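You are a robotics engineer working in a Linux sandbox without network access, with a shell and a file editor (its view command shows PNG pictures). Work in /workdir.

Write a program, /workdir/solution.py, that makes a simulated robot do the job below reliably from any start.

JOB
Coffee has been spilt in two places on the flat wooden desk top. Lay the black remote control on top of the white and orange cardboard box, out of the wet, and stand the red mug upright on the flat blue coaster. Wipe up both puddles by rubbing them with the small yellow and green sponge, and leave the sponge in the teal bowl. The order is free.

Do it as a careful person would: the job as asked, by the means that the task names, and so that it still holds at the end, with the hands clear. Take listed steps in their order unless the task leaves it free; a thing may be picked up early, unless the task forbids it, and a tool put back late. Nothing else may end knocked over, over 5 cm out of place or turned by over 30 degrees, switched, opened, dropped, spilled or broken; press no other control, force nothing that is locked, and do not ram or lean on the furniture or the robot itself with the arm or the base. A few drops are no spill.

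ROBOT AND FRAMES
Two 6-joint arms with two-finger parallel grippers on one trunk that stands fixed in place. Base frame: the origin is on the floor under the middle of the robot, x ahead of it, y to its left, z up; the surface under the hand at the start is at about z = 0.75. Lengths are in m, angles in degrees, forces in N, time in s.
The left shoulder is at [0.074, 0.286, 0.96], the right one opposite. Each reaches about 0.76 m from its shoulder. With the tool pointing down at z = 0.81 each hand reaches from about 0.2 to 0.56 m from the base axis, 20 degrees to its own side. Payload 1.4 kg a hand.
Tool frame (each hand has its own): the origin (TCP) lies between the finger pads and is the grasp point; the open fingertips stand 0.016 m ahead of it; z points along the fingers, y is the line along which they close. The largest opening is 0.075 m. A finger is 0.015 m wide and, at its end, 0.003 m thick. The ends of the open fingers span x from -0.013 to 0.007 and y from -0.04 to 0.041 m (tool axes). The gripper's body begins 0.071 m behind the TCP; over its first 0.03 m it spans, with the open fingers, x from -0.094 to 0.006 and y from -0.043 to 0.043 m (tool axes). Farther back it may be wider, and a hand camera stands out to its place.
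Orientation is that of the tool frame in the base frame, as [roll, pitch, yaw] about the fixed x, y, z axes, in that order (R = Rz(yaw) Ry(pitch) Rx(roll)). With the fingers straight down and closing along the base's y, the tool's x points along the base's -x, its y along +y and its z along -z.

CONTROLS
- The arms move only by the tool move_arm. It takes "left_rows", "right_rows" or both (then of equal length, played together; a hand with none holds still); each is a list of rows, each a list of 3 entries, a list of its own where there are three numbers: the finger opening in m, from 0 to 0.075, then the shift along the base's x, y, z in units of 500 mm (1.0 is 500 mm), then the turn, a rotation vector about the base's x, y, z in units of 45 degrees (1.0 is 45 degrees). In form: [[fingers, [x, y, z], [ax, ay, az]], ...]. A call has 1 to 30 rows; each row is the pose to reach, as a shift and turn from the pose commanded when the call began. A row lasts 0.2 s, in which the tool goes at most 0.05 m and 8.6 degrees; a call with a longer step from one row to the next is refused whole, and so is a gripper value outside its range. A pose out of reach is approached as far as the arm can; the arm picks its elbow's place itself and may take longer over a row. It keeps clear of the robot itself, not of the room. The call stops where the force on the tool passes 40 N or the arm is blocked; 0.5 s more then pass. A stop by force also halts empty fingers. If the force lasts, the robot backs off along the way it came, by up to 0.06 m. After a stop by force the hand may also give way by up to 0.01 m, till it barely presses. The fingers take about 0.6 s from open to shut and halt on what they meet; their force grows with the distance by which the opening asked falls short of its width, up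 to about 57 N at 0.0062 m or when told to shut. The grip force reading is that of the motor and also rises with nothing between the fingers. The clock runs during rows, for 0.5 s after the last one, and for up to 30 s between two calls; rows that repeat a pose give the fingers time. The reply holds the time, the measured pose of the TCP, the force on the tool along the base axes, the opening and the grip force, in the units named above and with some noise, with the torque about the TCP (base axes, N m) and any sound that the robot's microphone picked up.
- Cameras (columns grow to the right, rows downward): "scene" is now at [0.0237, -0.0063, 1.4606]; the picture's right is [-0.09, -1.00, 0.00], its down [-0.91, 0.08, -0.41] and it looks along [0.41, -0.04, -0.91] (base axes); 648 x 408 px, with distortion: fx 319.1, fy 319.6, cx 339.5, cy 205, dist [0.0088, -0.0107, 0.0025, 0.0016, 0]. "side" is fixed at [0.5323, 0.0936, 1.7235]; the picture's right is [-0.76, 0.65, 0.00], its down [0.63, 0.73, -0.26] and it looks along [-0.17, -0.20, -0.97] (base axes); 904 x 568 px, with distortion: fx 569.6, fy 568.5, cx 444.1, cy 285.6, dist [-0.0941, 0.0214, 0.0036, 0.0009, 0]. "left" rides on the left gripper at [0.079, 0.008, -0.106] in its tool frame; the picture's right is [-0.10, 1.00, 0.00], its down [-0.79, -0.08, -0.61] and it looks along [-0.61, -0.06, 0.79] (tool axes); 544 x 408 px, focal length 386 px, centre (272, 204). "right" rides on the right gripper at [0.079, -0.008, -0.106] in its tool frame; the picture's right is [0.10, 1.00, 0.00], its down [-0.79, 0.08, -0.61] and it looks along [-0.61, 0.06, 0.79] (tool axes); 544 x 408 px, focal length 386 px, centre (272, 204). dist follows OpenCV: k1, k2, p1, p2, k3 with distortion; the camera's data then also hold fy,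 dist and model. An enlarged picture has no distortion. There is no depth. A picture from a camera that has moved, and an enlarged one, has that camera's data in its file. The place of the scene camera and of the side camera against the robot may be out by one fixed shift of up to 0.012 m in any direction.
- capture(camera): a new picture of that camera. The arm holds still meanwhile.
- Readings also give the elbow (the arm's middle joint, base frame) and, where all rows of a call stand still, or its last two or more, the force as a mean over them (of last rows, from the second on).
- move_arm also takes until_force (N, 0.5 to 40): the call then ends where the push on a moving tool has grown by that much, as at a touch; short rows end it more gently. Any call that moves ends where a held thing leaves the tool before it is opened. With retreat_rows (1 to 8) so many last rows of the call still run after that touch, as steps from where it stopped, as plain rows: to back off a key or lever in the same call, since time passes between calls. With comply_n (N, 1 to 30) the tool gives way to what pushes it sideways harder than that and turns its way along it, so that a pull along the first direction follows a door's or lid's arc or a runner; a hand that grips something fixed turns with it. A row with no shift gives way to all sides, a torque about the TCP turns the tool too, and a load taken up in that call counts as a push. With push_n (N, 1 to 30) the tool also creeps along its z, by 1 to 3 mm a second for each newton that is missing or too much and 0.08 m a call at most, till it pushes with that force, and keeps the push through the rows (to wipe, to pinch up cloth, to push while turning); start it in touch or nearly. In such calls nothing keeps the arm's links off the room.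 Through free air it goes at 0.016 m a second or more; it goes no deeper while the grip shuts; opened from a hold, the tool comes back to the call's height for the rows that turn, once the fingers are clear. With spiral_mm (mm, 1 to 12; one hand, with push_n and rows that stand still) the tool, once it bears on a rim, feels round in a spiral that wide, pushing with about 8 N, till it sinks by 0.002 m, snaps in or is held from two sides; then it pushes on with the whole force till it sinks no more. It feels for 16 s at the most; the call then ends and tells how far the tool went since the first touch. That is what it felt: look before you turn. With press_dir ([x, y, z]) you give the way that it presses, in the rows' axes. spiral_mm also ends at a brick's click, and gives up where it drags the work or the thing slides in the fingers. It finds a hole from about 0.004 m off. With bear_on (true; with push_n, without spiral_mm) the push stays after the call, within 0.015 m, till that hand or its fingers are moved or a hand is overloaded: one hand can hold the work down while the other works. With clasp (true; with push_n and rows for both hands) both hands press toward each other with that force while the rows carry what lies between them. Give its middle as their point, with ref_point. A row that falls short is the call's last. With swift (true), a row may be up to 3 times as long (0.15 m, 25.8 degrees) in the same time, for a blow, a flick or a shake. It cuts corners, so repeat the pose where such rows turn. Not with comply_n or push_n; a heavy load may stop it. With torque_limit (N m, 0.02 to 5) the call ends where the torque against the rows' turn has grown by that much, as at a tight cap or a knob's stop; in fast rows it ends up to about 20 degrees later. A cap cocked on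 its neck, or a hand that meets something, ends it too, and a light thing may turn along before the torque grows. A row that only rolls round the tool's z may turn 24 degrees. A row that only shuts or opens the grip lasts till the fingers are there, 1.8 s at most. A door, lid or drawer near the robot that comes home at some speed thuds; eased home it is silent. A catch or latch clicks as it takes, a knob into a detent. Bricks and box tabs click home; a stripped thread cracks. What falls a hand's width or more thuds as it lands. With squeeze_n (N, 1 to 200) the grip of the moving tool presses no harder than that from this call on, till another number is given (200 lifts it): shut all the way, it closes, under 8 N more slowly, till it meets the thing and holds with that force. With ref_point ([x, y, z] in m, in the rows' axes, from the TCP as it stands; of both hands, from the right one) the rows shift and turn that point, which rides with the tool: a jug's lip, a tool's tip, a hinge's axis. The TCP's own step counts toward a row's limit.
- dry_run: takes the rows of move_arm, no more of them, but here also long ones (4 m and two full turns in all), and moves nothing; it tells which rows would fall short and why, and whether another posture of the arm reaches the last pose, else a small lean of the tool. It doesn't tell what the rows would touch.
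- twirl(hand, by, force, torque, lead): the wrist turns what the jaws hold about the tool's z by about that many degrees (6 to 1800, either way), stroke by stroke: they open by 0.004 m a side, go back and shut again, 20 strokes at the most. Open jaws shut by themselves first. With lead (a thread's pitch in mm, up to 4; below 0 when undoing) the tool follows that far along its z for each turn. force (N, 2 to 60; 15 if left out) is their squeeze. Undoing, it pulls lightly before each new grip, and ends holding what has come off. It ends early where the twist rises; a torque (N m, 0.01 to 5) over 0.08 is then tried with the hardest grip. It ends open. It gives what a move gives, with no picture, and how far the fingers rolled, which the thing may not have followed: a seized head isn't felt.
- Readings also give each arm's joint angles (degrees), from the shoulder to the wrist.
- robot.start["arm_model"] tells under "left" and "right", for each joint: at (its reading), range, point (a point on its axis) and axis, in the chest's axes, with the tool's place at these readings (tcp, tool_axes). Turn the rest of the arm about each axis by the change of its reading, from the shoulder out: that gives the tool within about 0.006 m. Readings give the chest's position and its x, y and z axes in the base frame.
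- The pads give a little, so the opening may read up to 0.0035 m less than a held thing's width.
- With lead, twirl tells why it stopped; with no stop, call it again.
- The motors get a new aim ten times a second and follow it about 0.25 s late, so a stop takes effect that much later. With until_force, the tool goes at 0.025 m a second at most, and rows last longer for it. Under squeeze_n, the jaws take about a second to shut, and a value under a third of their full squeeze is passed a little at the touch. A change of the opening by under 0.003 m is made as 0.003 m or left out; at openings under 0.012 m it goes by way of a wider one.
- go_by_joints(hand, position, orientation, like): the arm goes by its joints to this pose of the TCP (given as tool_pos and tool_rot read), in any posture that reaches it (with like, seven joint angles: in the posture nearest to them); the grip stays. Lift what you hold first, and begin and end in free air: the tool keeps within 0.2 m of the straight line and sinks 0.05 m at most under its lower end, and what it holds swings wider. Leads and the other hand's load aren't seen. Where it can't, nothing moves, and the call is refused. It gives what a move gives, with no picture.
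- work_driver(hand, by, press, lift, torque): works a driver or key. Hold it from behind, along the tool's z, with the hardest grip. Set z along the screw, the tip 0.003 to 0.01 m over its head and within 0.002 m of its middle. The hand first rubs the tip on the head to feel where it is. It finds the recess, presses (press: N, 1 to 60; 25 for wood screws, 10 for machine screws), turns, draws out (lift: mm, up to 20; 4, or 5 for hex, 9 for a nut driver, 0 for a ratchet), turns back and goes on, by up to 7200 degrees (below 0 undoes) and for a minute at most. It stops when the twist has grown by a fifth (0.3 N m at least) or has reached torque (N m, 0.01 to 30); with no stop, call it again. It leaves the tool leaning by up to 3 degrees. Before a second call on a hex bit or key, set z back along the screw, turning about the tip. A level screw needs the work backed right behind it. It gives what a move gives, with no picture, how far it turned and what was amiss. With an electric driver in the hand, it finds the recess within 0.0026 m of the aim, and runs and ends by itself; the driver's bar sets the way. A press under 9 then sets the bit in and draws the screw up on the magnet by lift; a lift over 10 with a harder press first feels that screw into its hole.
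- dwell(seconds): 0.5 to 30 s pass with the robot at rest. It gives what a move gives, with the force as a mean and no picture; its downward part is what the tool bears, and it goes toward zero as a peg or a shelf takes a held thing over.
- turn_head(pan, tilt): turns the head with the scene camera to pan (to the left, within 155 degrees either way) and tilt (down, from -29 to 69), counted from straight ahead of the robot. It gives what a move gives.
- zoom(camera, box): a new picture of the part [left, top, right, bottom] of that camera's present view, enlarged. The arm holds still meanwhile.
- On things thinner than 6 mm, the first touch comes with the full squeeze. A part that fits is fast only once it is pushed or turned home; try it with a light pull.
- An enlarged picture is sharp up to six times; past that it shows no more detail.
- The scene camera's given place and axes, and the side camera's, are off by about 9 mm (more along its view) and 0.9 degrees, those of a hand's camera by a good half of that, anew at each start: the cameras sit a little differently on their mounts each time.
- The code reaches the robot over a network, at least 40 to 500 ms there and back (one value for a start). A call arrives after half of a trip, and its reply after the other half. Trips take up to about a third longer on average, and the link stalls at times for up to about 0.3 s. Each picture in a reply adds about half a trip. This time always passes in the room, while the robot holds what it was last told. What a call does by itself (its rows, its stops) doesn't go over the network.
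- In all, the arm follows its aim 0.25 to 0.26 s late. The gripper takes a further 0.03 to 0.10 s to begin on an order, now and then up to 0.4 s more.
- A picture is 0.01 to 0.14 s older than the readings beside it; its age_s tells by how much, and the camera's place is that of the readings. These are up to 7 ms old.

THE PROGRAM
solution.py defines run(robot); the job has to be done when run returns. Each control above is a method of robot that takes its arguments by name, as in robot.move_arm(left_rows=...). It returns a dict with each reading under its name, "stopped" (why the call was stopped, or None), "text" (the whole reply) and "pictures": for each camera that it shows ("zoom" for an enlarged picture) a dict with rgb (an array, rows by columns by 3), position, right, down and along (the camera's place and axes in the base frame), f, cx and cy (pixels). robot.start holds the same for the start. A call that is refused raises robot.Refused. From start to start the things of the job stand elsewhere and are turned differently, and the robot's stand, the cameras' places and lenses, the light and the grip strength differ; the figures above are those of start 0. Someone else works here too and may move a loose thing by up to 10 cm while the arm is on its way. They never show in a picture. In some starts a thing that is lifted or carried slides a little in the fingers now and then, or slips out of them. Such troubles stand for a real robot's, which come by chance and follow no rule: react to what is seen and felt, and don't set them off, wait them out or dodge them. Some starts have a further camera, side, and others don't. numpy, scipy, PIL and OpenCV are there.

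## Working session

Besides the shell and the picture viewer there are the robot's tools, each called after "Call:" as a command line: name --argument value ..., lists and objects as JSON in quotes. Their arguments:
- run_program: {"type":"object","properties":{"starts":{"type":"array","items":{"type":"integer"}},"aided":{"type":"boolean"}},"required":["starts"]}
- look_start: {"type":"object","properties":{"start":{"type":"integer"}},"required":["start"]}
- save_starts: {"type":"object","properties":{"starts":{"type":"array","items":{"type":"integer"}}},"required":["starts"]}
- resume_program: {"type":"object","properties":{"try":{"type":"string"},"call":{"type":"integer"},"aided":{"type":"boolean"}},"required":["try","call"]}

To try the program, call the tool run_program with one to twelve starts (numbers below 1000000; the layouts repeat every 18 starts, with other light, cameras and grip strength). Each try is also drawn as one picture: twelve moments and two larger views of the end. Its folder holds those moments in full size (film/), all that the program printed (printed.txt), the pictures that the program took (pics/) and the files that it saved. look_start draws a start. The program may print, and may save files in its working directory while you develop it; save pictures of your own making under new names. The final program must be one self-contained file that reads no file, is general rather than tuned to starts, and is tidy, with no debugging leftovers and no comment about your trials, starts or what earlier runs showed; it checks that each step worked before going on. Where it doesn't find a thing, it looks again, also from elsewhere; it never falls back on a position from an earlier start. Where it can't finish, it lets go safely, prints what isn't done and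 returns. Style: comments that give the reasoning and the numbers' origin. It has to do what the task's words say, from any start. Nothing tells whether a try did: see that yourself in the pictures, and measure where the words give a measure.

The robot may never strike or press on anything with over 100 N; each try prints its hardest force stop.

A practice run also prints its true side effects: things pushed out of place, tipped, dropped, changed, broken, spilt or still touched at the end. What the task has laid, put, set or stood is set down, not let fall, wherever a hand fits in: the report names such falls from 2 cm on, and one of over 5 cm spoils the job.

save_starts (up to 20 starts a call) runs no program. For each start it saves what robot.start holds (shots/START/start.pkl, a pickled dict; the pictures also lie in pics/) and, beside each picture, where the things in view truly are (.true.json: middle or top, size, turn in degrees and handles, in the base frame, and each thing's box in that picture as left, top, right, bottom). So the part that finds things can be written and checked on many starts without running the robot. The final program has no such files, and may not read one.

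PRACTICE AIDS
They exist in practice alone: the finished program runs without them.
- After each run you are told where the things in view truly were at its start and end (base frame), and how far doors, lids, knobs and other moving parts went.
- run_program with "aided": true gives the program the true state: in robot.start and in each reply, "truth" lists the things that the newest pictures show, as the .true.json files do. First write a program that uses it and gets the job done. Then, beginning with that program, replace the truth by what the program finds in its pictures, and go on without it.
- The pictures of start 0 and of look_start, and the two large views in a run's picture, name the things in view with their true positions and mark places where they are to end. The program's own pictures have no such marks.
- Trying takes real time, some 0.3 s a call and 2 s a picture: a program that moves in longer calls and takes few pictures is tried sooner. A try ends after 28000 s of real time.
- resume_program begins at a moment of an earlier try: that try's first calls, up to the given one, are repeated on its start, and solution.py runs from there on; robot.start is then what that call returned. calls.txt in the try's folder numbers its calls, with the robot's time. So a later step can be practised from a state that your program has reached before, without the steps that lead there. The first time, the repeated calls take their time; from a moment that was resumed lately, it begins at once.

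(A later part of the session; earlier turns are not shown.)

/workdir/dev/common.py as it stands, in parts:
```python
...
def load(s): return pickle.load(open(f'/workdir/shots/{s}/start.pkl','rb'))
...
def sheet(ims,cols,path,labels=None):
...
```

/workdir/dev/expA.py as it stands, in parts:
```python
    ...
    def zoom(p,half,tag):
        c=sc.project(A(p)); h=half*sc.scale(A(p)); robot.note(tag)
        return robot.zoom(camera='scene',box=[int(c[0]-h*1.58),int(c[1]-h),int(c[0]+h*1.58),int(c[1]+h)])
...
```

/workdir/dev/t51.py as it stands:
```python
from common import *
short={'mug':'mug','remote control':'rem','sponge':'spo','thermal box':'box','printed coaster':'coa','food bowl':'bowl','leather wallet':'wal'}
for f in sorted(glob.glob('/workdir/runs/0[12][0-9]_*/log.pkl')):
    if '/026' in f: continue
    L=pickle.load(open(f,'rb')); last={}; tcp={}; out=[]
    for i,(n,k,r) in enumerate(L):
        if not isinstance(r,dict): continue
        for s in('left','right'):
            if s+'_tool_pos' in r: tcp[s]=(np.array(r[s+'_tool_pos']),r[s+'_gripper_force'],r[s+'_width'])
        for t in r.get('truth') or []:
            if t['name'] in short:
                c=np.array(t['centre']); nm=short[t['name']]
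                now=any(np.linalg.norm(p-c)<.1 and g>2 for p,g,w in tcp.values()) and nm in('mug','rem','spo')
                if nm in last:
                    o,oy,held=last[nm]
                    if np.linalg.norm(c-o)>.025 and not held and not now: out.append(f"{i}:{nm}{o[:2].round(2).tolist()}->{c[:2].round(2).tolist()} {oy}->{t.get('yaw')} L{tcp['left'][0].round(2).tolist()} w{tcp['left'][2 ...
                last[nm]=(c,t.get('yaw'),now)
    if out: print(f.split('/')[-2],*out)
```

View /workdir/runs/029_start605/film.png

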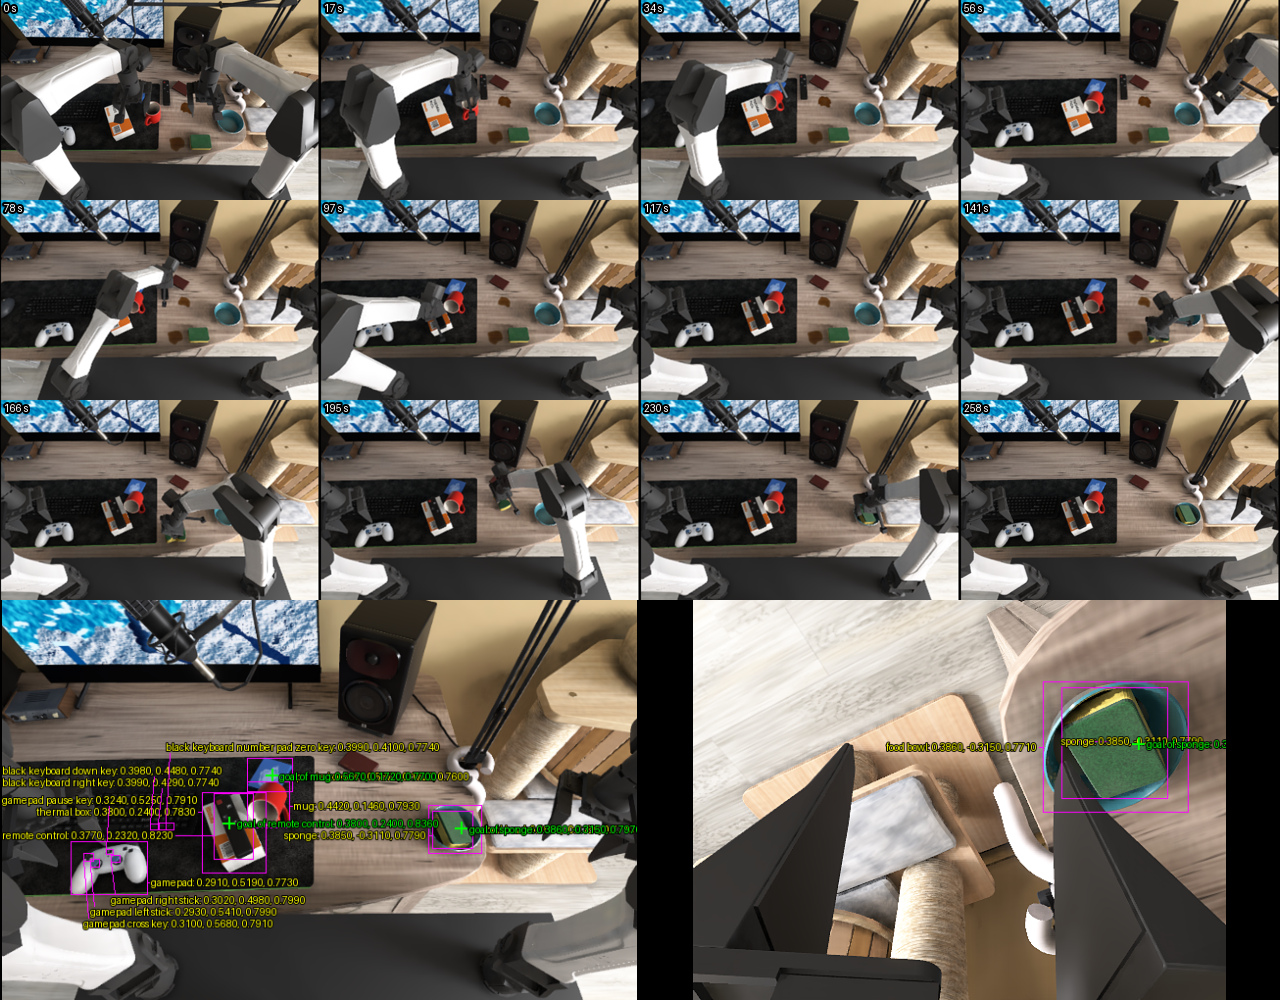

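View /workdir/runs/029_start611/film.png

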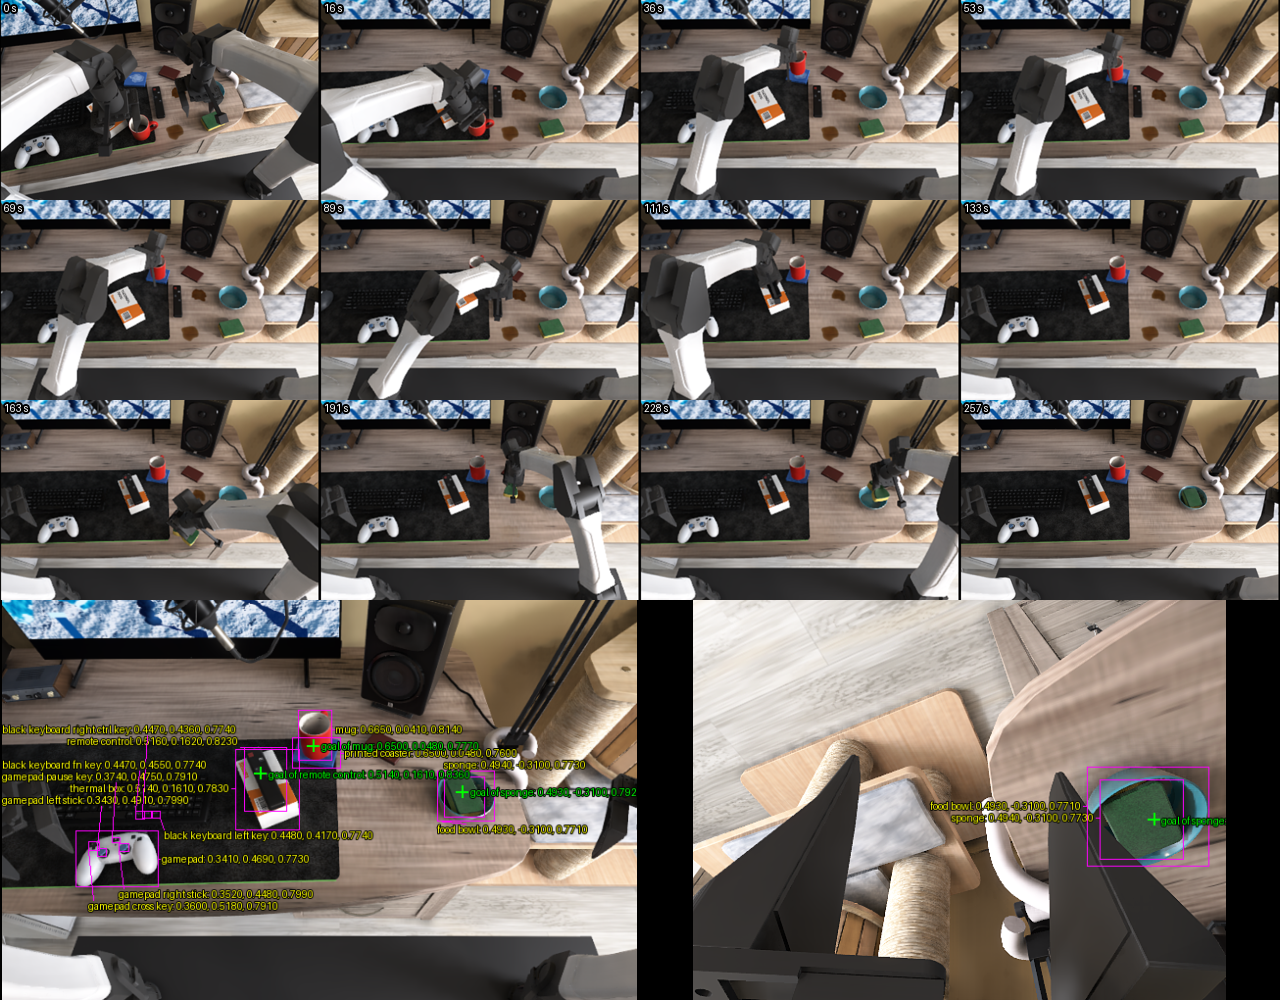

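```bash
cd /workdir; sed -n 1,60p runs/029_start605/calls.txt | cut -c1-220; ls runs/029_start605/pics | grep png | head -30
```

```text
1 1.1 s turn_head
2 1.2 s capture
3 2.0 s move_arm
4 5.1 s move_arm
5 5.2 s capture
6 6.3 s move_arm
7 9.4 s move_arm
8 9.5 s capture
9 9.9 s zoom
10 10.4 s zoom
11 16.9 s move_arm
12 16.9 s zoom
13 17.9 s capture
14 21.0 s move_arm
15 21.1 s capture
16 21.9 s move_arm
17 22.6 s move_arm
18 23.4 s move_arm
19 24.1 s move_arm
20 24.9 s move_arm
21 25.6 s move_arm
22 26.4 s move_arm
23 27.7 s move_arm
24 29.3 s move_arm
25 30.0 s move_arm
26 30.2 s zoom
27 34.4 s move_arm
28 35.1 s move_arm
29 40.7 s move_arm
30 40.7 s zoom
31 42.3 s zoom
32 43.5 s zoom
33 47.8 s move_arm
34 47.9 s capture
35 48.6 s move_arm
36 51.8 s move_arm
37 56.4 s move_arm
38 56.5 s capture
39 57.3 s move_arm
40 60.4 s move_arm
41 66.8 s move_arm
42 66.8 s zoom
43 68.2 s capture
44 70.6 s move_arm
45 70.7 s capture
46 71.5 s move_arm
47 72.2 s move_arm
48 73.0 s move_arm
49 73.8 s move_arm
50 74.5 s move_arm
51 75.3 s move_arm
52 76.0 s move_arm
53 76.8 s move_arm
54 77.9 s move_arm
55 79.7 s move_arm
56 80.4 s move_arm
57 80.5 s zoom
58 86.0 s move_arm
59 86.0 s zoom
60 88.2 s move_arm
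000_left.png
000_right.png
000_scene.png
000_side.png
002_scene.png
005_left.png
009_right.png
010_zoom.png
011_zoom.png
014_zoom.png
015_left.png
017_left.png
030_zoom.png
036_zoom.png
037_zoom.png
038_zoom.png
041_left.png
046_right.png
051_zoom.png
052_left.png
054_left.png
068_zoom.png
071_zoom.png
086_zoom.png
093_zoom.png
094_zoom.png
095_zoom.png
098_left.png
103_right.png
108_zoom.png
```

```bash
cd /workdir/dev; ls ../runs/029_start611/pics | grep png | tr '\n' ' '; ls ../runs/029_start611/film; python3 - <<'E'
from common import *
fs=sorted(glob.glob('../runs/029_start611/pics/*zoom.png'))
ims=[cv2.imread(f)[...,::-1] for f in fs]
print([ (f[-12:-9],i.shape[:2]) for f,i in zip(fs,ims)])
sel=fs[1:2]+fs[-11:]
sheet([cv2.imread(f)[...,::-1] for f in sel],3,'a.png',[f[-12:-9] for f in sel])
E
```

```text
000_left.png 000_right.png 000_scene.png 000_side.png 002_scene.png 005_left.png 009_right.png 010_zoom.png 011_zoom.png 014_zoom.png 015_left.png 017_left.png 031_zoom.png 034_zoom.png 049_zoom.png 050_zoom.png 054_zoom.png 069_zoom.png 070_zoom.png 079_zoom.png 082_zoom.png 083_left.png 085_left.png 099_zoom.png 102_zoom.png 104_zoom.png 122_zoom.png 130_zoom.png 132_zoom.png 133_right.png 136_right.png 150_zoom.png 165_zoom.png 193_zoom.png 207_zoom.png 208_zoom.png 209_zoom.png 210_zoom.png 213_zoom.png 234_zoom.png 237_right.png 244_zoom.png 00_0s.png
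01_16s.png
02_36s.png
03_53s.png
04_69s.png
05_89s.png
06_111s.png
07_133s.png
08_163s.png
09_191s.png
10_228s.png
11_257s.png
[('010', (411, 648)), ('011', (411, 648)), ('014', (411, 648)), ('031', (411, 648)), ('034', (411, 648)), ('049', (411, 648)), ('050', (411, 648)), ('054', (411, 648)), ('069', (411, 648)), ('070', (411, 648)), ('079', (411, 648)), ('082', (411, 648)), ('099', (411, 648)), ('102', (411, 648)), ('104', (411, 648)), ('122', (411, 648)), ('130', (411, 648)), ('132', (411, 648)), ('150', (411, 648)), ('165', (411, 648)), ('193', (411, 648)), ('207', (411, 648)), ('208', (411, 648)), ('209', (411, 648)), ('210', (411, 648)), ('213', (411, 648)), ('234', (411, 648)), ('244', (411, 648))]
```

View /workdir/dev/a.png

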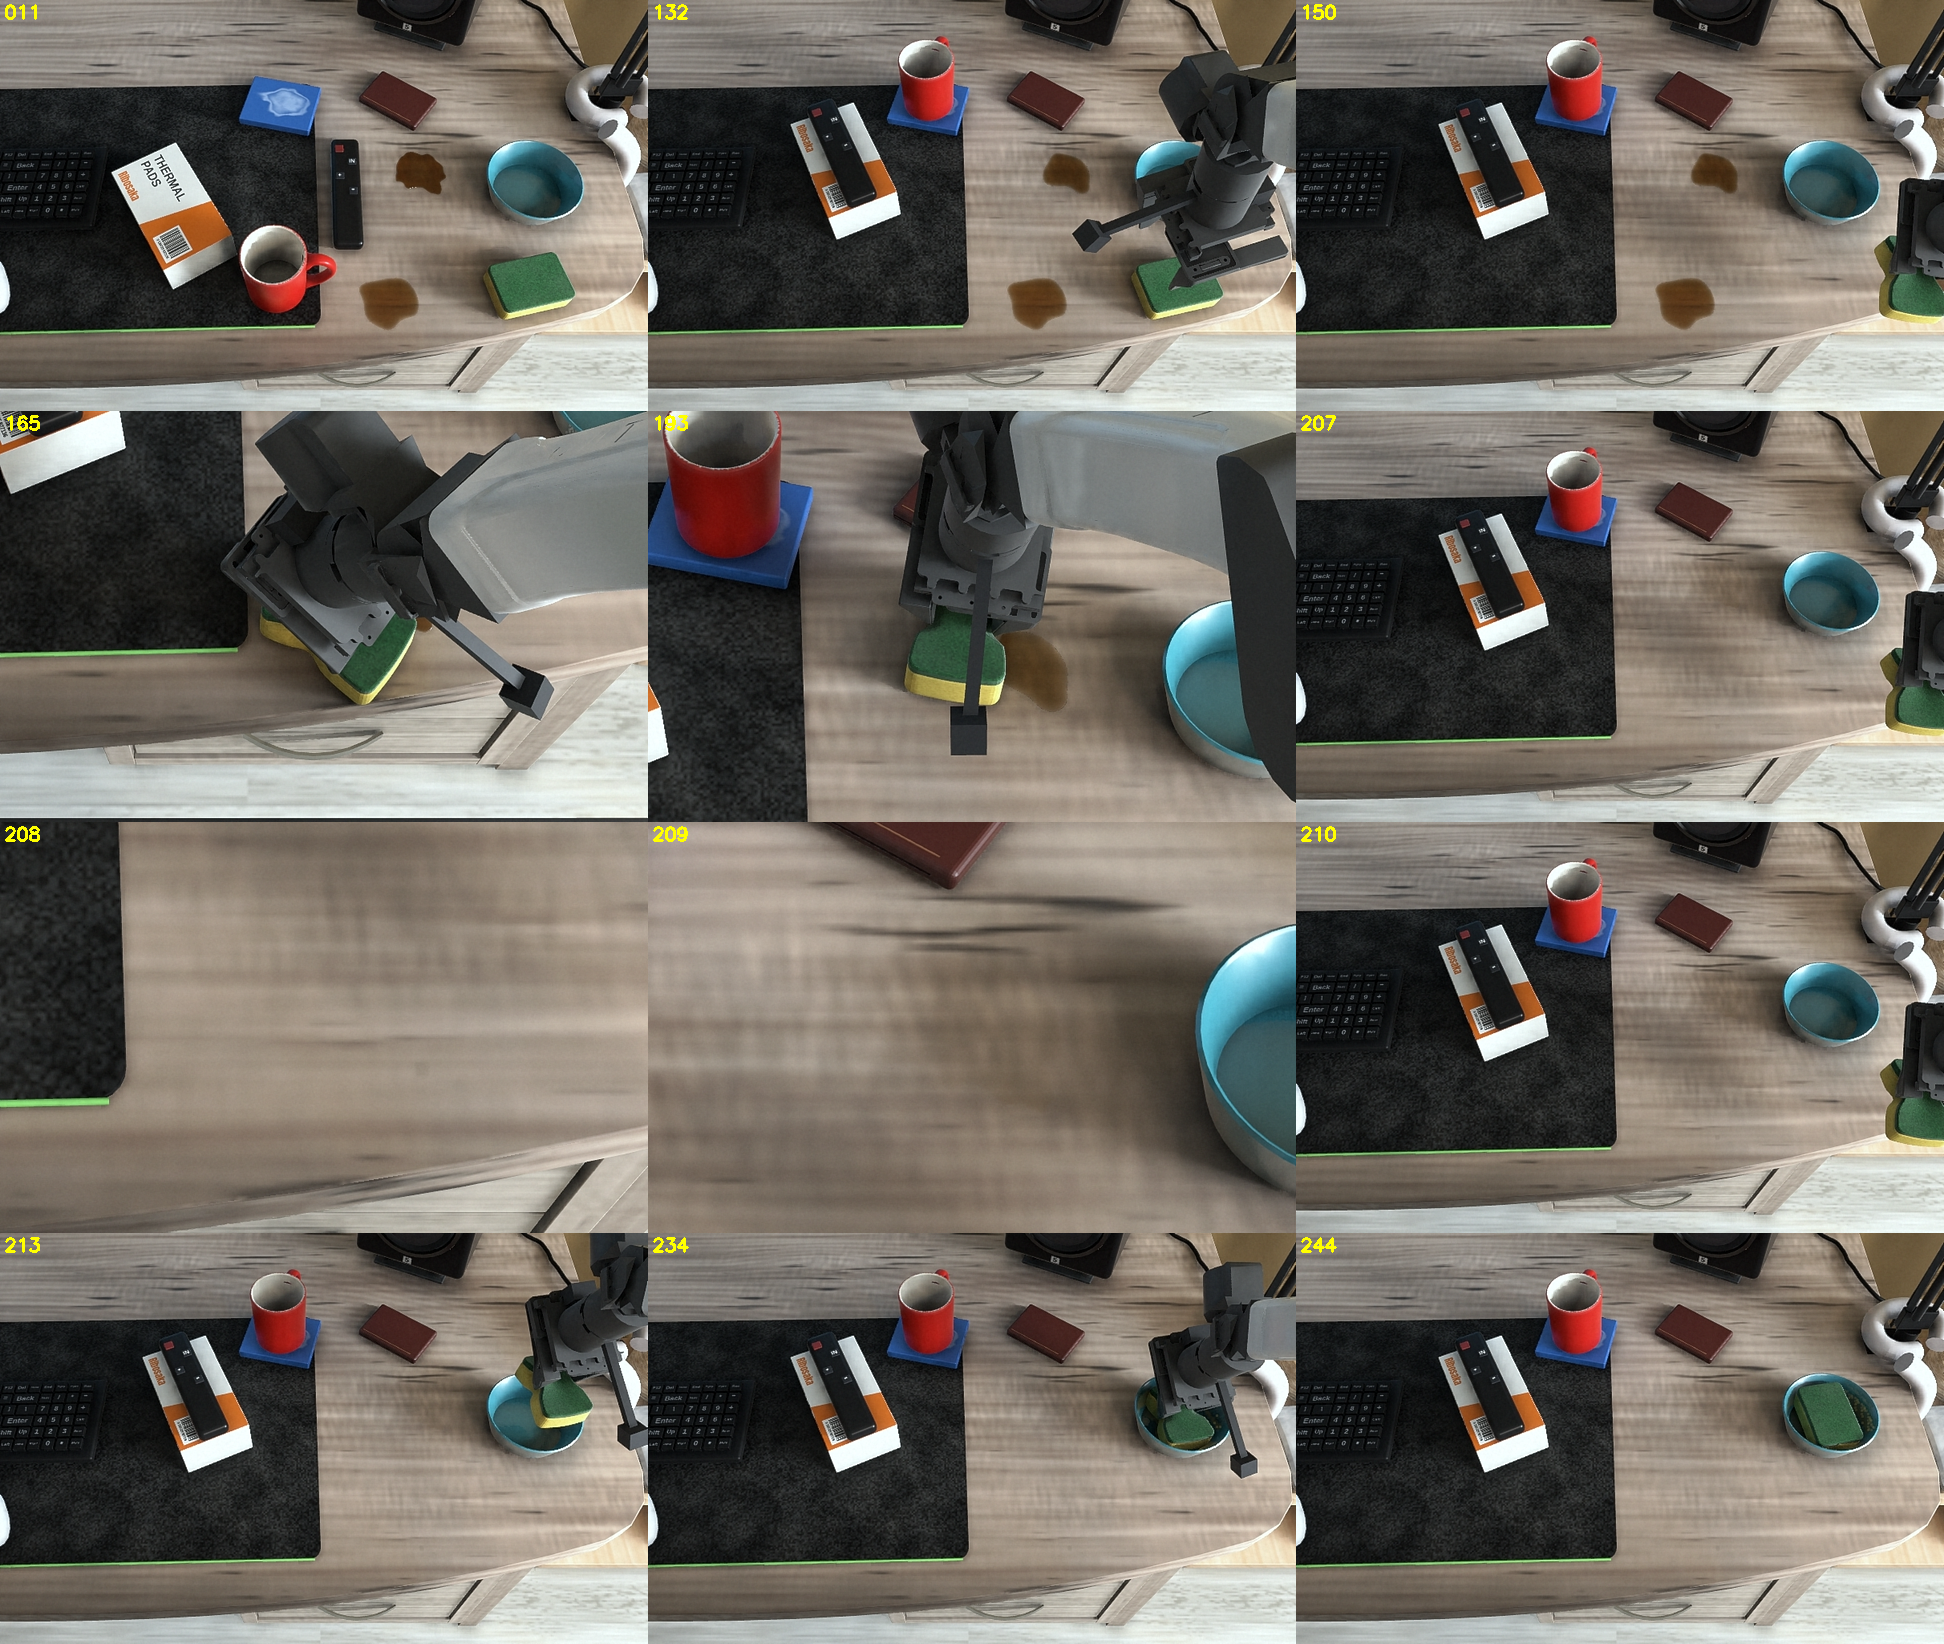

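```bash
cd /workdir/dev; python3 - <<'E'
from common import *
d='../runs/029_start611/pics/'
sel=['079_zoom','082_zoom','083_left','085_left','099_zoom','102_zoom','104_zoom','122_zoom','130_zoom']
sheet([cv2.imread(d+f+'.png')[...,::-1] for f in sel],3,'a.png',sel)
E
sed -n 68,125p ../runs/029_start611/calls.txt | tr '\n' ';'
```

```text
68 84.0 s move_arm;69 84.0 s zoom;70 85.6 s capture;71 88.2 s move_arm;72 88.3 s capture;73 89.2 s move_arm;74 90.0 s move_arm;75 90.8 s move_arm;76 91.5 s move_arm;77 92.3 s move_arm;78 93.1 s move_arm;79 93.9 s move_arm;80 94.8 s move_arm;81 96.5 s move_arm;82 98.2 s move_arm;83 99.0 s move_arm;84 99.1 s zoom;85 104.1 s move_arm;86 104.2 s zoom;87 108.5 s move_arm;88 108.6 s zoom;89 110.9 s move_arm;90 111.7 s move_arm;91 112.5 s move_arm;92 113.2 s move_arm;93 114.0 s move_arm;94 114.8 s move_arm;95 115.6 s move_arm;96 116.4 s move_arm;97 117.2 s move_arm;98 117.9 s move_arm;99 118.7 s move_arm;100 119.5 s move_arm;101 120.3 s move_arm;102 121.1 s move_arm;103 121.8 s move_arm;104 121.9 s zoom;105 124.4 s move_arm;106 125.6 s move_arm;107 127.0 s move_arm;108 127.7 s move_arm;109 132.8 s move_arm;110 132.9 s zoom;111 138.2 s move_arm;112 138.3 s zoom;113 140.9 s capture;114 143.0 s move_arm;115 143.1 s capture;116 143.9 s move_arm;117 144.7 s move_arm;118 145.5 s move_arm;119 146.3 s move_arm;120 147.1 s move_arm;121 147.9 s move_arm;122 148.7 s move_arm;123 150.1 s move_arm;124 151.2 s move_arm;125 152.2 s move_arm;
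```

View /workdir/dev/a.png

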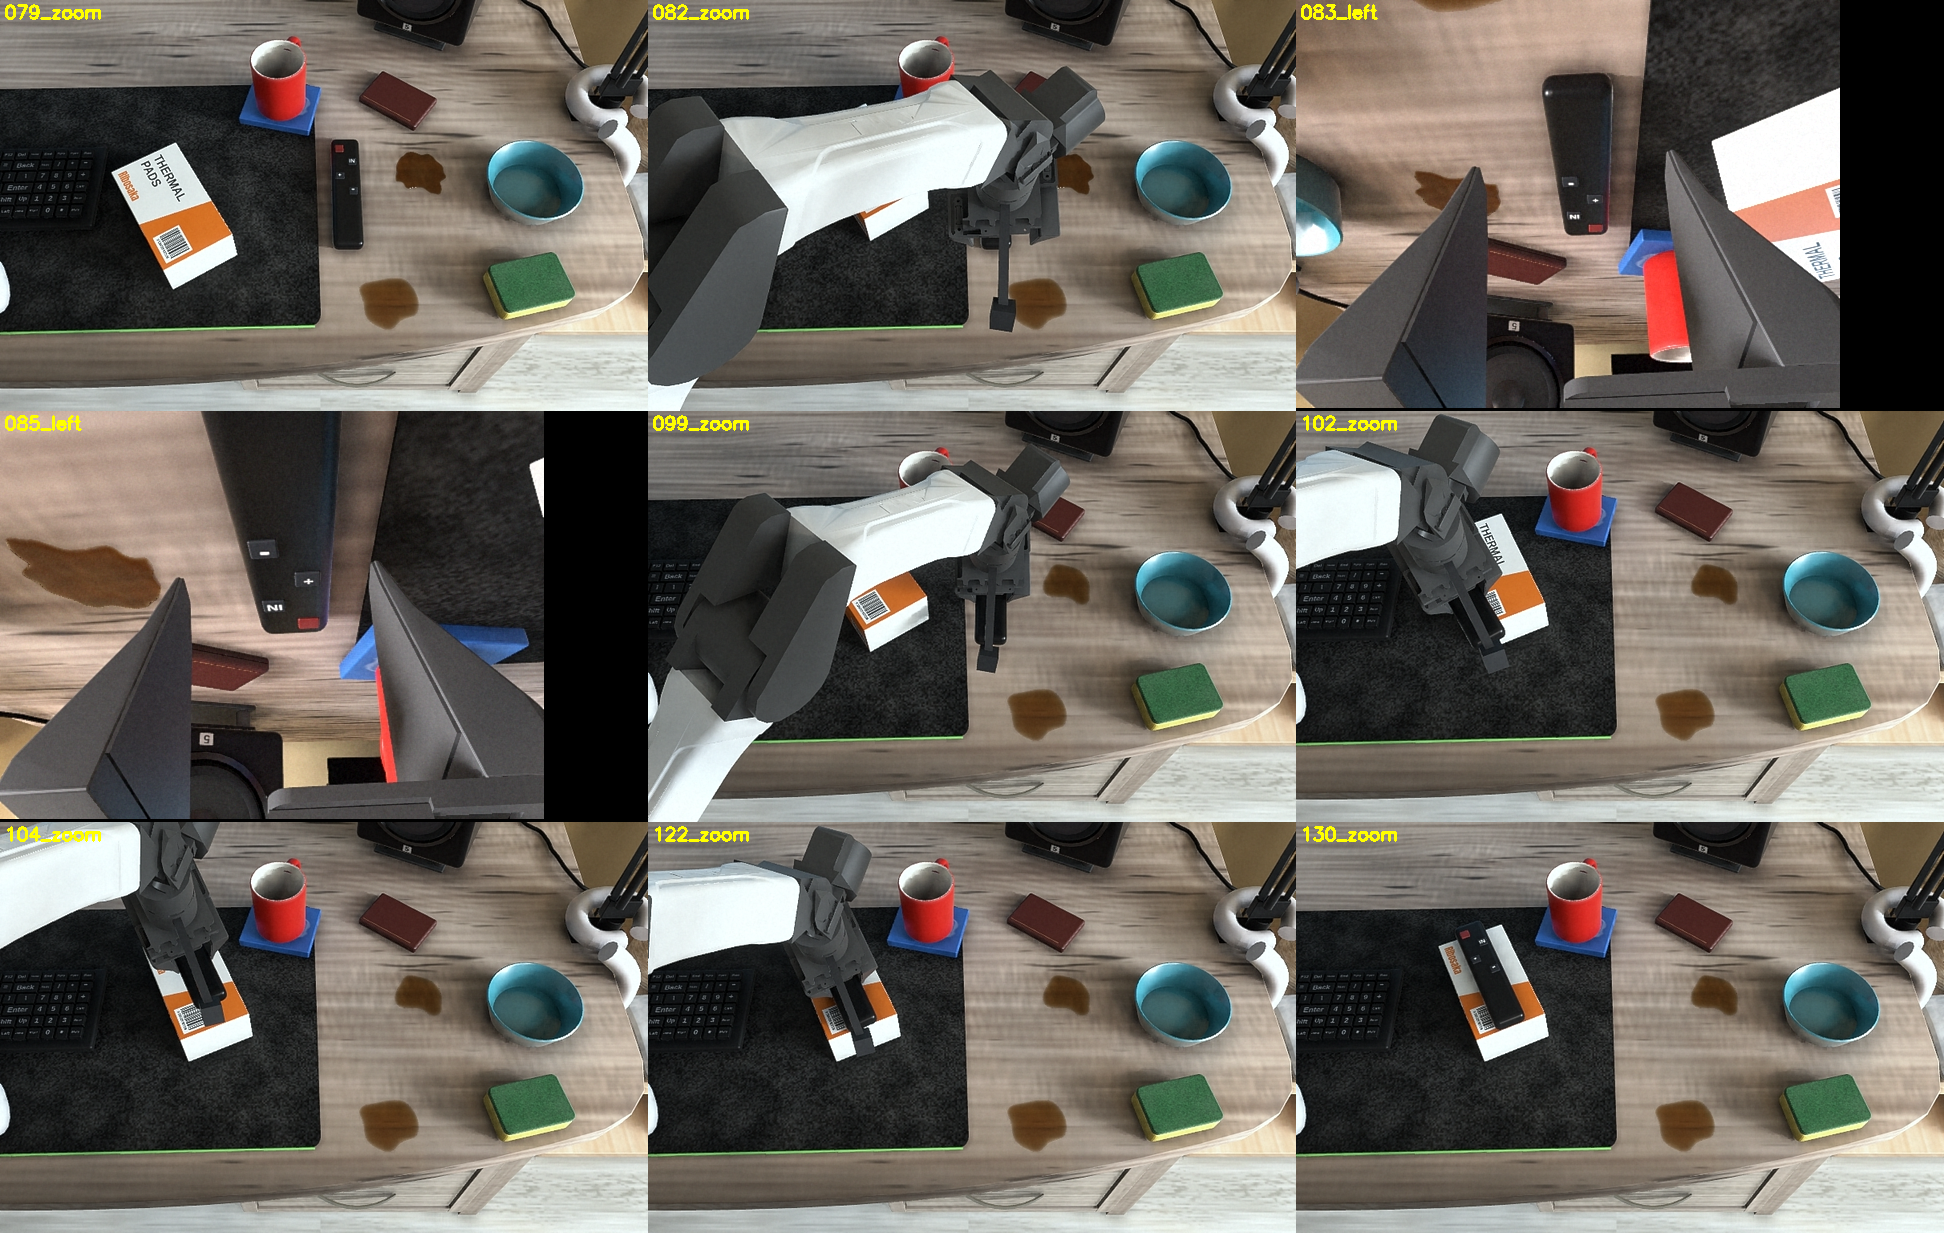

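```bash
cd /workdir/dev; python3 - <<'E'
from common import *
import collections
c=collections.Counter()
for f in glob.glob('/workdir/shots/*/pics/*.true.json'):
    for t in json.load(open(f))['things']:
        if 'key' not in t['name']: c[t['name']]+=1
print(c)
d='../runs/029_start611/'
a=cv2.imread(d+'film/01_16s.png'); b=cv2.imread(d+'film/11_257s.png'); print(a.shape,b.shape)
p=cv2.imread(d+'pics/002_scene.png'); s=cv2.imread(d+'pics/000_side.png')
z=lambda i:cv2.resize(i,(972,612),interpolation=cv2.INTER_CUBIC)[...,::-1]
sheet([z(a),z(b),z(np.clip(cv2.absdiff(a,b).astype(int)*4,0,255).astype(np.uint8)),z(s)],2,'a.png')
E
grep -l -i spare ../runs/*/printed.txt ../runs/*/calls.txt ../shots/*/pics/*.json 2>/dev/null | head
```

```text
Counter({'remote control': 232, 'thermal box': 232, 'mug': 232, 'printed coaster': 232, 'sponge': 232, 'food bowl': 232, 'lower boom arm': 36, 'leather wallet': 32, 'upper boom arm': 32, 'boom swivel': 4, 'knotted sock': 4})
(400, 640, 3) (400, 640, 3)
```

View /workdir/dev/a.png

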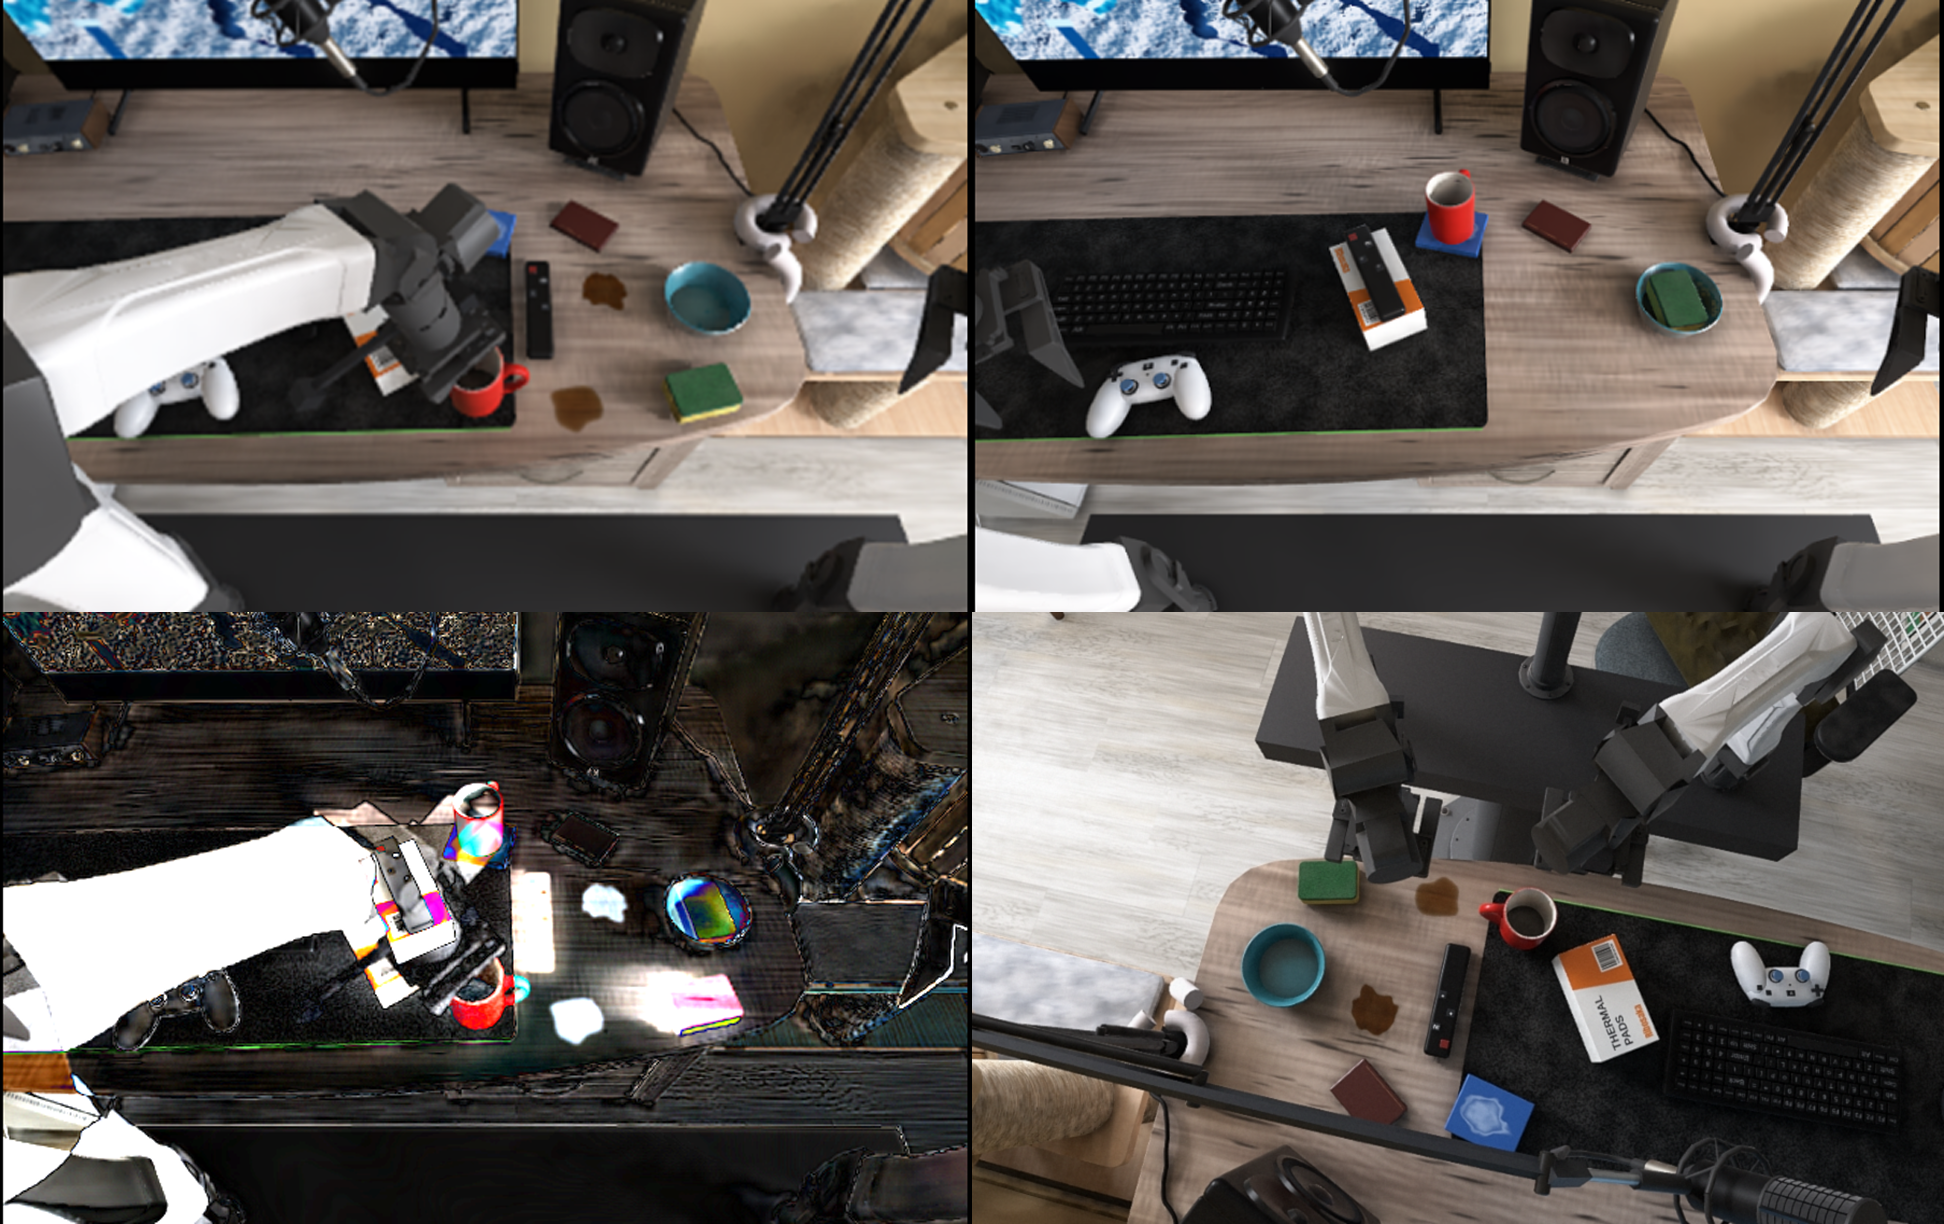

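```bash
cd /workdir/dev; python3 t51.py | cut -c1-330; sed -n 60,70p ../runs/029_start611/calls.txt; cat ../runs/029_start611/pics/083_left.json | head -c 600
```

```text
013_start19 12:mug[0.31, 0.16]->[0.32, 0.22] -5.0->-11.0 L[0.3, 0.15, 0.89] w0.050
013_start23 43:box[0.51, 0.24]->[0.45, 0.21] -90.0->-93.0 L[0.4, 0.05, 0.86] w0.066
013_start29 46:box[0.38, 0.24]->[0.33, 0.15] -153.0->-153.0 L[0.49, 0.0, 0.86] w0.066
014_start29 12:mug[0.4, 0.08]->[0.43, 0.12] 156.0->160.0 L[0.37, 0.06, 0.92] w0.050
015_start29 69:box[0.38, 0.24]->[0.34, 0.17] -153.0->-154.0 L[0.46, -0.0, 0.88] w0.066
015_start52 12:mug[0.47, 0.14]->[0.41, 0.14] 3.0->3.0 L[0.43, 0.07, 0.91] w0.050
019_start212 11:mug[0.32, 0.14]->[0.32, 0.2] 77.0->78.0 L[0.27, 0.18, 0.92] w0.050
024_start305 20:box[0.44, 0.18]->[0.48, 0.15] -148.0->-151.0 L[0.33, 0.07, 0.86] w0.050
024_start310 11:mug[0.45, 0.04]->[0.4, 0.07] 170.0->169.0 L[0.4, -0.02, 0.9] w0.050
024_start313 11:mug[0.33, 0.13]->[0.29, 0.18] 87.0->91.0 L[0.28, 0.07, 0.92] w0.050
025_start396 154:mug[0.36, -0.02]->[0.4, -0.02] -2.0->1.0 L[0.47, 0.08, 0.88] w0.042 222:mug[0.38, -0.02]->[0.46, 0.0] -38.0->10.0 L[0.24, 0.43, 1.0] w0.074
025_start417 14:mug[0.35, 0.25]->[0.37, 0.32] -56.0->-41.0 L[0.37, 0.28, 0.88] w0.050
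028_start525 11:mug[0.35, 0.25]->[0.36, 0.16] -56.0->-57.0 L[0.36, 0.03, 0.88] w0.066
028_start528 11:mug[0.34, 0.18]->[0.36, 0.16] 140.0->140.0 L[0.38, -0.05, 0.87] w0.066
028_start529 11:mug[0.33, 0.13]->[0.3, 0.17] 87.0->85.0 L[0.34, -0.02, 0.88] w0.066
028_start535 11:mug[0.4, 0.08]->[0.4, 0.16] -90.0->-88.0 L[0.41, 0.0, 0.87] w0.066
028_start536 11:mug[0.32, 0.14]->[0.32, 0.07] 77.0->84.0 L[0.35, -0.06, 0.88] w0.066
60 65.7 s zoom
61 66.6 s move_arm
62 67.9 s move_arm
63 69.3 s move_arm
64 70.1 s move_arm
65 75.5 s move_arm
66 76.5 s move_arm
67 76.6 s zoom
68 84.0 s move_arm
69 84.0 s zoom
70 85.6 s capture
{"position": [0.2493, -0.0409, 0.9455], "right": [0.0979, 0.9949, 0.0247], "down": [0.5316, -0.0733, 0.8438], "along": [0.8413, -0.0696, -0.5361], "f": 385.5, "cx": 272.0, "cy": 204.0, "age_s": 0.131}
```

```bash
cd /workdir; cp solution.py dev/final_v19.py; cat > solution.py <<'E'
def run(robot):
    robot.dwell(seconds=1.0)
E
```

```text
(no output)
```

Call:
resume_program --try "029_start611" --call 69

```text
start 611: the program ran to its end; ended at 86 s after 1 calls; force stops 0; side effects: sponge was laid on the spill, not wiped over it; picture: runs/030_start611/film.png
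truly, at the start (base frame, m): remote control middle [0.49, -0.05, 0.76], turned -90.0 degrees; thermal box middle [0.441, 0.185, 0.783], turned -148.0 degrees; mug middle [0.349, 0.027, 0.8], turned -90.0 degrees; printed coaster middle [0.65, 0.048, 0.76], turned -103.0 degrees; sponge middle [0.344, -0.279, 0.766]; food bowl middle [0.493, -0.31, 0.771], turned 98.0 degrees; remote control dimmer key middle [0.485, -0.059, 0.771], slid to -0.0 (shut 0.0, open 0.002); remote control brighter key middle [0.51, -0.041, 0.771], slid to -0.0 (shut 0.0, open 0.002); remote control input key middle [0.535, -0.059, 0.771], slid to -0.0 (shut 0.0, open 0.002); remote control power key middle [0.558, -0.041, 0.771], slid to -0.0 (shut 0.0, open 0.002); black keyboard mute key middle [0.45, 0.322, 0.774], slid to -0.0 (shut 0.0, open 0.004); black keyboard number pad enter key middle [0.469, 0.322, 0.774], slid to -0.0 (shut 0.0, open 0.004); black keyboard number pad dot key middle [0.45, 0.341, 0.774], slid to -0.0 (shut 0.0, open 0.004); black keyboard calc key middle [0.488, 0.323, 0.774], slid to -0.0 (shut 0.0, open 0.004); black keyboard number pad three key middle [0.469, 0.341, 0.774], slid to -0.0 (shut 0.0, open 0.004); black keyboard number pad zero key middle [0.449, 0.36, 0.774], slid to -0.0 (shut 0.0, open 0.004)
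truly, at the end (base frame, m): remote control middle [0.49, -0.05, 0.76], turned -90.0 degrees; thermal box middle [0.512, 0.129, 0.783], turned -146.0 degrees; mug middle [0.665, 0.041, 0.814], turned -20.0 degrees; printed coaster middle [0.65, 0.048, 0.76], turned -103.0 degrees; sponge middle [0.344, -0.279, 0.766]; food bowl middle [0.493, -0.31, 0.771], turned 98.0 degrees; remote control dimmer key middle [0.485, -0.059, 0.771], slid to -0.0 (shut 0.0, open 0.002); remote control brighter key middle [0.51, -0.041, 0.771], slid to -0.0 (shut 0.0, open 0.002); remote control input key middle [0.535, -0.059, 0.771], slid to -0.0 (shut 0.0, open 0.002); remote control power key middle [0.558, -0.041, 0.771], slid to -0.0 (shut 0.0, open 0.002); leather wallet middle [0.663, -0.137, 0.757]; black keyboard mute key middle [0.45, 0.322, 0.774], slid to -0.0 (shut 0.0, open 0.004); pedestal key middle [0.364, -0.261, 0.533], turned to 0.0 degrees (shut 0.0, open 90.0); black keyboard number pad enter key middle [0.469, 0.322, 0.774], slid to -0.0 (shut 0.0, open 0.004); black keyboard calc key middle [0.488, 0.323, 0.774], slid to -0.0 (shut 0.0, open 0.004); black keyboard number pad dot key middle [0.45, 0.341, 0.774], slid to -0.0 (shut 0.0, open 0.004)
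truly, parts that move: remote control dimmer key slides from 0 (shut) to 2 (open) mm: -0 at the start, -0 to -0 on the way, -0 at the end; remote control brighter key slides from 0 (shut) to 2 (open) mm: -0 at the start, -0 to -0 on the way, -0 at the end; remote control input key slides from 0 (shut) to 2 (open) mm: -0 at the start, -0 to -0 on the way, -0 at the end; remote control power key slides from 0 (shut) to 2 (open) mm: -0 at the start, -0 to -0 on the way, -0 at the end; black keyboard mute key slides from 0 (shut) to 4 (open) mm: -0 at the start, -0 to -0 on the way, -0 at the end; black keyboard number pad enter key slides from 0 (shut) to 4 (open) mm: -0 at the start, -0 to -0 on the way, -0 at the end; black keyboard number pad dot key slides from 0 (shut) to 4 (open) mm: -0 at the start, -0 to -0 on the way, -0 at the end; black keyboard calc key slides from 0 (shut) to 4 (open) mm: -0 at the start, -0 to -0 on the way, -0 at the end
```

Call:
resume_program --try "029_start611" --call 67

```text
start 611: the program ran to its end; ended at 78 s after 1 calls; force stops 0; side effects: sponge was laid on the spill, not wiped over it; picture: runs/031_start611/film.png
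truly, at the start (base frame, m): remote control middle [0.49, -0.05, 0.76], turned -90.0 degrees; thermal box middle [0.441, 0.185, 0.783], turned -148.0 degrees; mug middle [0.349, 0.027, 0.8], turned -90.0 degrees; printed coaster middle [0.65, 0.048, 0.76], turned -103.0 degrees; sponge middle [0.344, -0.279, 0.766]; food bowl middle [0.493, -0.31, 0.771], turned 98.0 degrees; remote control dimmer key middle [0.485, -0.059, 0.771], slid to -0.0 (shut 0.0, open 0.002); remote control brighter key middle [0.51, -0.041, 0.771], slid to -0.0 (shut 0.0, open 0.002); remote control input key middle [0.535, -0.059, 0.771], slid to -0.0 (shut 0.0, open 0.002); remote control power key middle [0.558, -0.041, 0.771], slid to -0.0 (shut 0.0, open 0.002); black keyboard mute key middle [0.45, 0.322, 0.774], slid to -0.0 (shut 0.0, open 0.004); black keyboard number pad enter key middle [0.469, 0.322, 0.774], slid to -0.0 (shut 0.0, open 0.004); black keyboard number pad dot key middle [0.45, 0.341, 0.774], slid to -0.0 (shut 0.0, open 0.004); black keyboard calc key middle [0.488, 0.323, 0.774], slid to -0.0 (shut 0.0, open 0.004); black keyboard number pad three key middle [0.469, 0.341, 0.774], slid to -0.0 (shut 0.0, open 0.004); black keyboard number pad zero key middle [0.449, 0.36, 0.774], slid to -0.0 (shut 0.0, open 0.004)
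truly, at the end (base frame, m): remote control middle [0.49, -0.05, 0.76], turned -90.0 degrees; thermal box middle [0.441, 0.185, 0.783], turned -148.0 degrees; mug middle [0.665, 0.041, 0.814], turned -20.0 degrees; printed coaster middle [0.65, 0.048, 0.76], turned -103.0 degrees; sponge middle [0.344, -0.279, 0.766]; food bowl middle [0.493, -0.31, 0.771], turned 98.0 degrees; gamepad right stick middle [0.352, 0.448, 0.799], turned to -0.0 degrees (shut -20.0, open 20.0); gamepad left stick middle [0.343, 0.491, 0.799], turned to -0.0 degrees (shut -20.0, open 20.0); gamepad two key middle [0.375, 0.424, 0.79], slid to -0.0 (shut 0.0, open 0.002); gamepad pause key middle [0.374, 0.475, 0.791], slid to -0.0 (shut 0.0, open 0.002); gamepad one key middle [0.38, 0.439, 0.79], slid to -0.0 (shut 0.0, open 0.002); gamepad middle [0.341, 0.469, 0.773], turned -78.0 degrees; gamepad cross key middle [0.36, 0.518, 0.791], slid to -0.0 (shut 0.0, open 0.002); black keyboard right ctrl key middle [0.447, 0.436, 0.774], slid to -0.0 (shut 0.0, open 0.004); black keyboard fn key middle [0.447, 0.455, 0.774], slid to -0.0 (shut 0.0, open 0.004); black keyboard left key middle [0.448, 0.417, 0.774], slid to -0.0 (shut 0.0, open 0.004)
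truly, parts that move: remote control dimmer key slides from 0 (shut) to 2 (open) mm: -0 at the start, -0 to -0 on the way, -0 at the end; remote control brighter key slides from 0 (shut) to 2 (open) mm: -0 at the start, -0 to -0 on the way, -0 at the end; remote control input key slides from 0 (shut) to 2 (open) mm: -0 at the start, -0 to -0 on the way, -0 at the end; remote control power key slides from 0 (shut) to 2 (open) mm: -0 at the start, -0 to -0 on the way, -0 at the end; black keyboard mute key slides from 0 (shut) to 4 (open) mm: -0 at the start, -0 to -0 on the way, -0 at the end; black keyboard number pad enter key slides from 0 (shut) to 4 (open) mm: -0 at the start, -0 to -0 on the way, -0 at the end; black keyboard number pad dot key slides from 0 (shut) to 4 (open) mm: -0 at the start, -0 to -0 on the way, -0 at the end; black keyboard calc key slides from 0 (shut) to 4 (open) mm: -0 at the start, -0 to -0 on the way, -0 at the end
```

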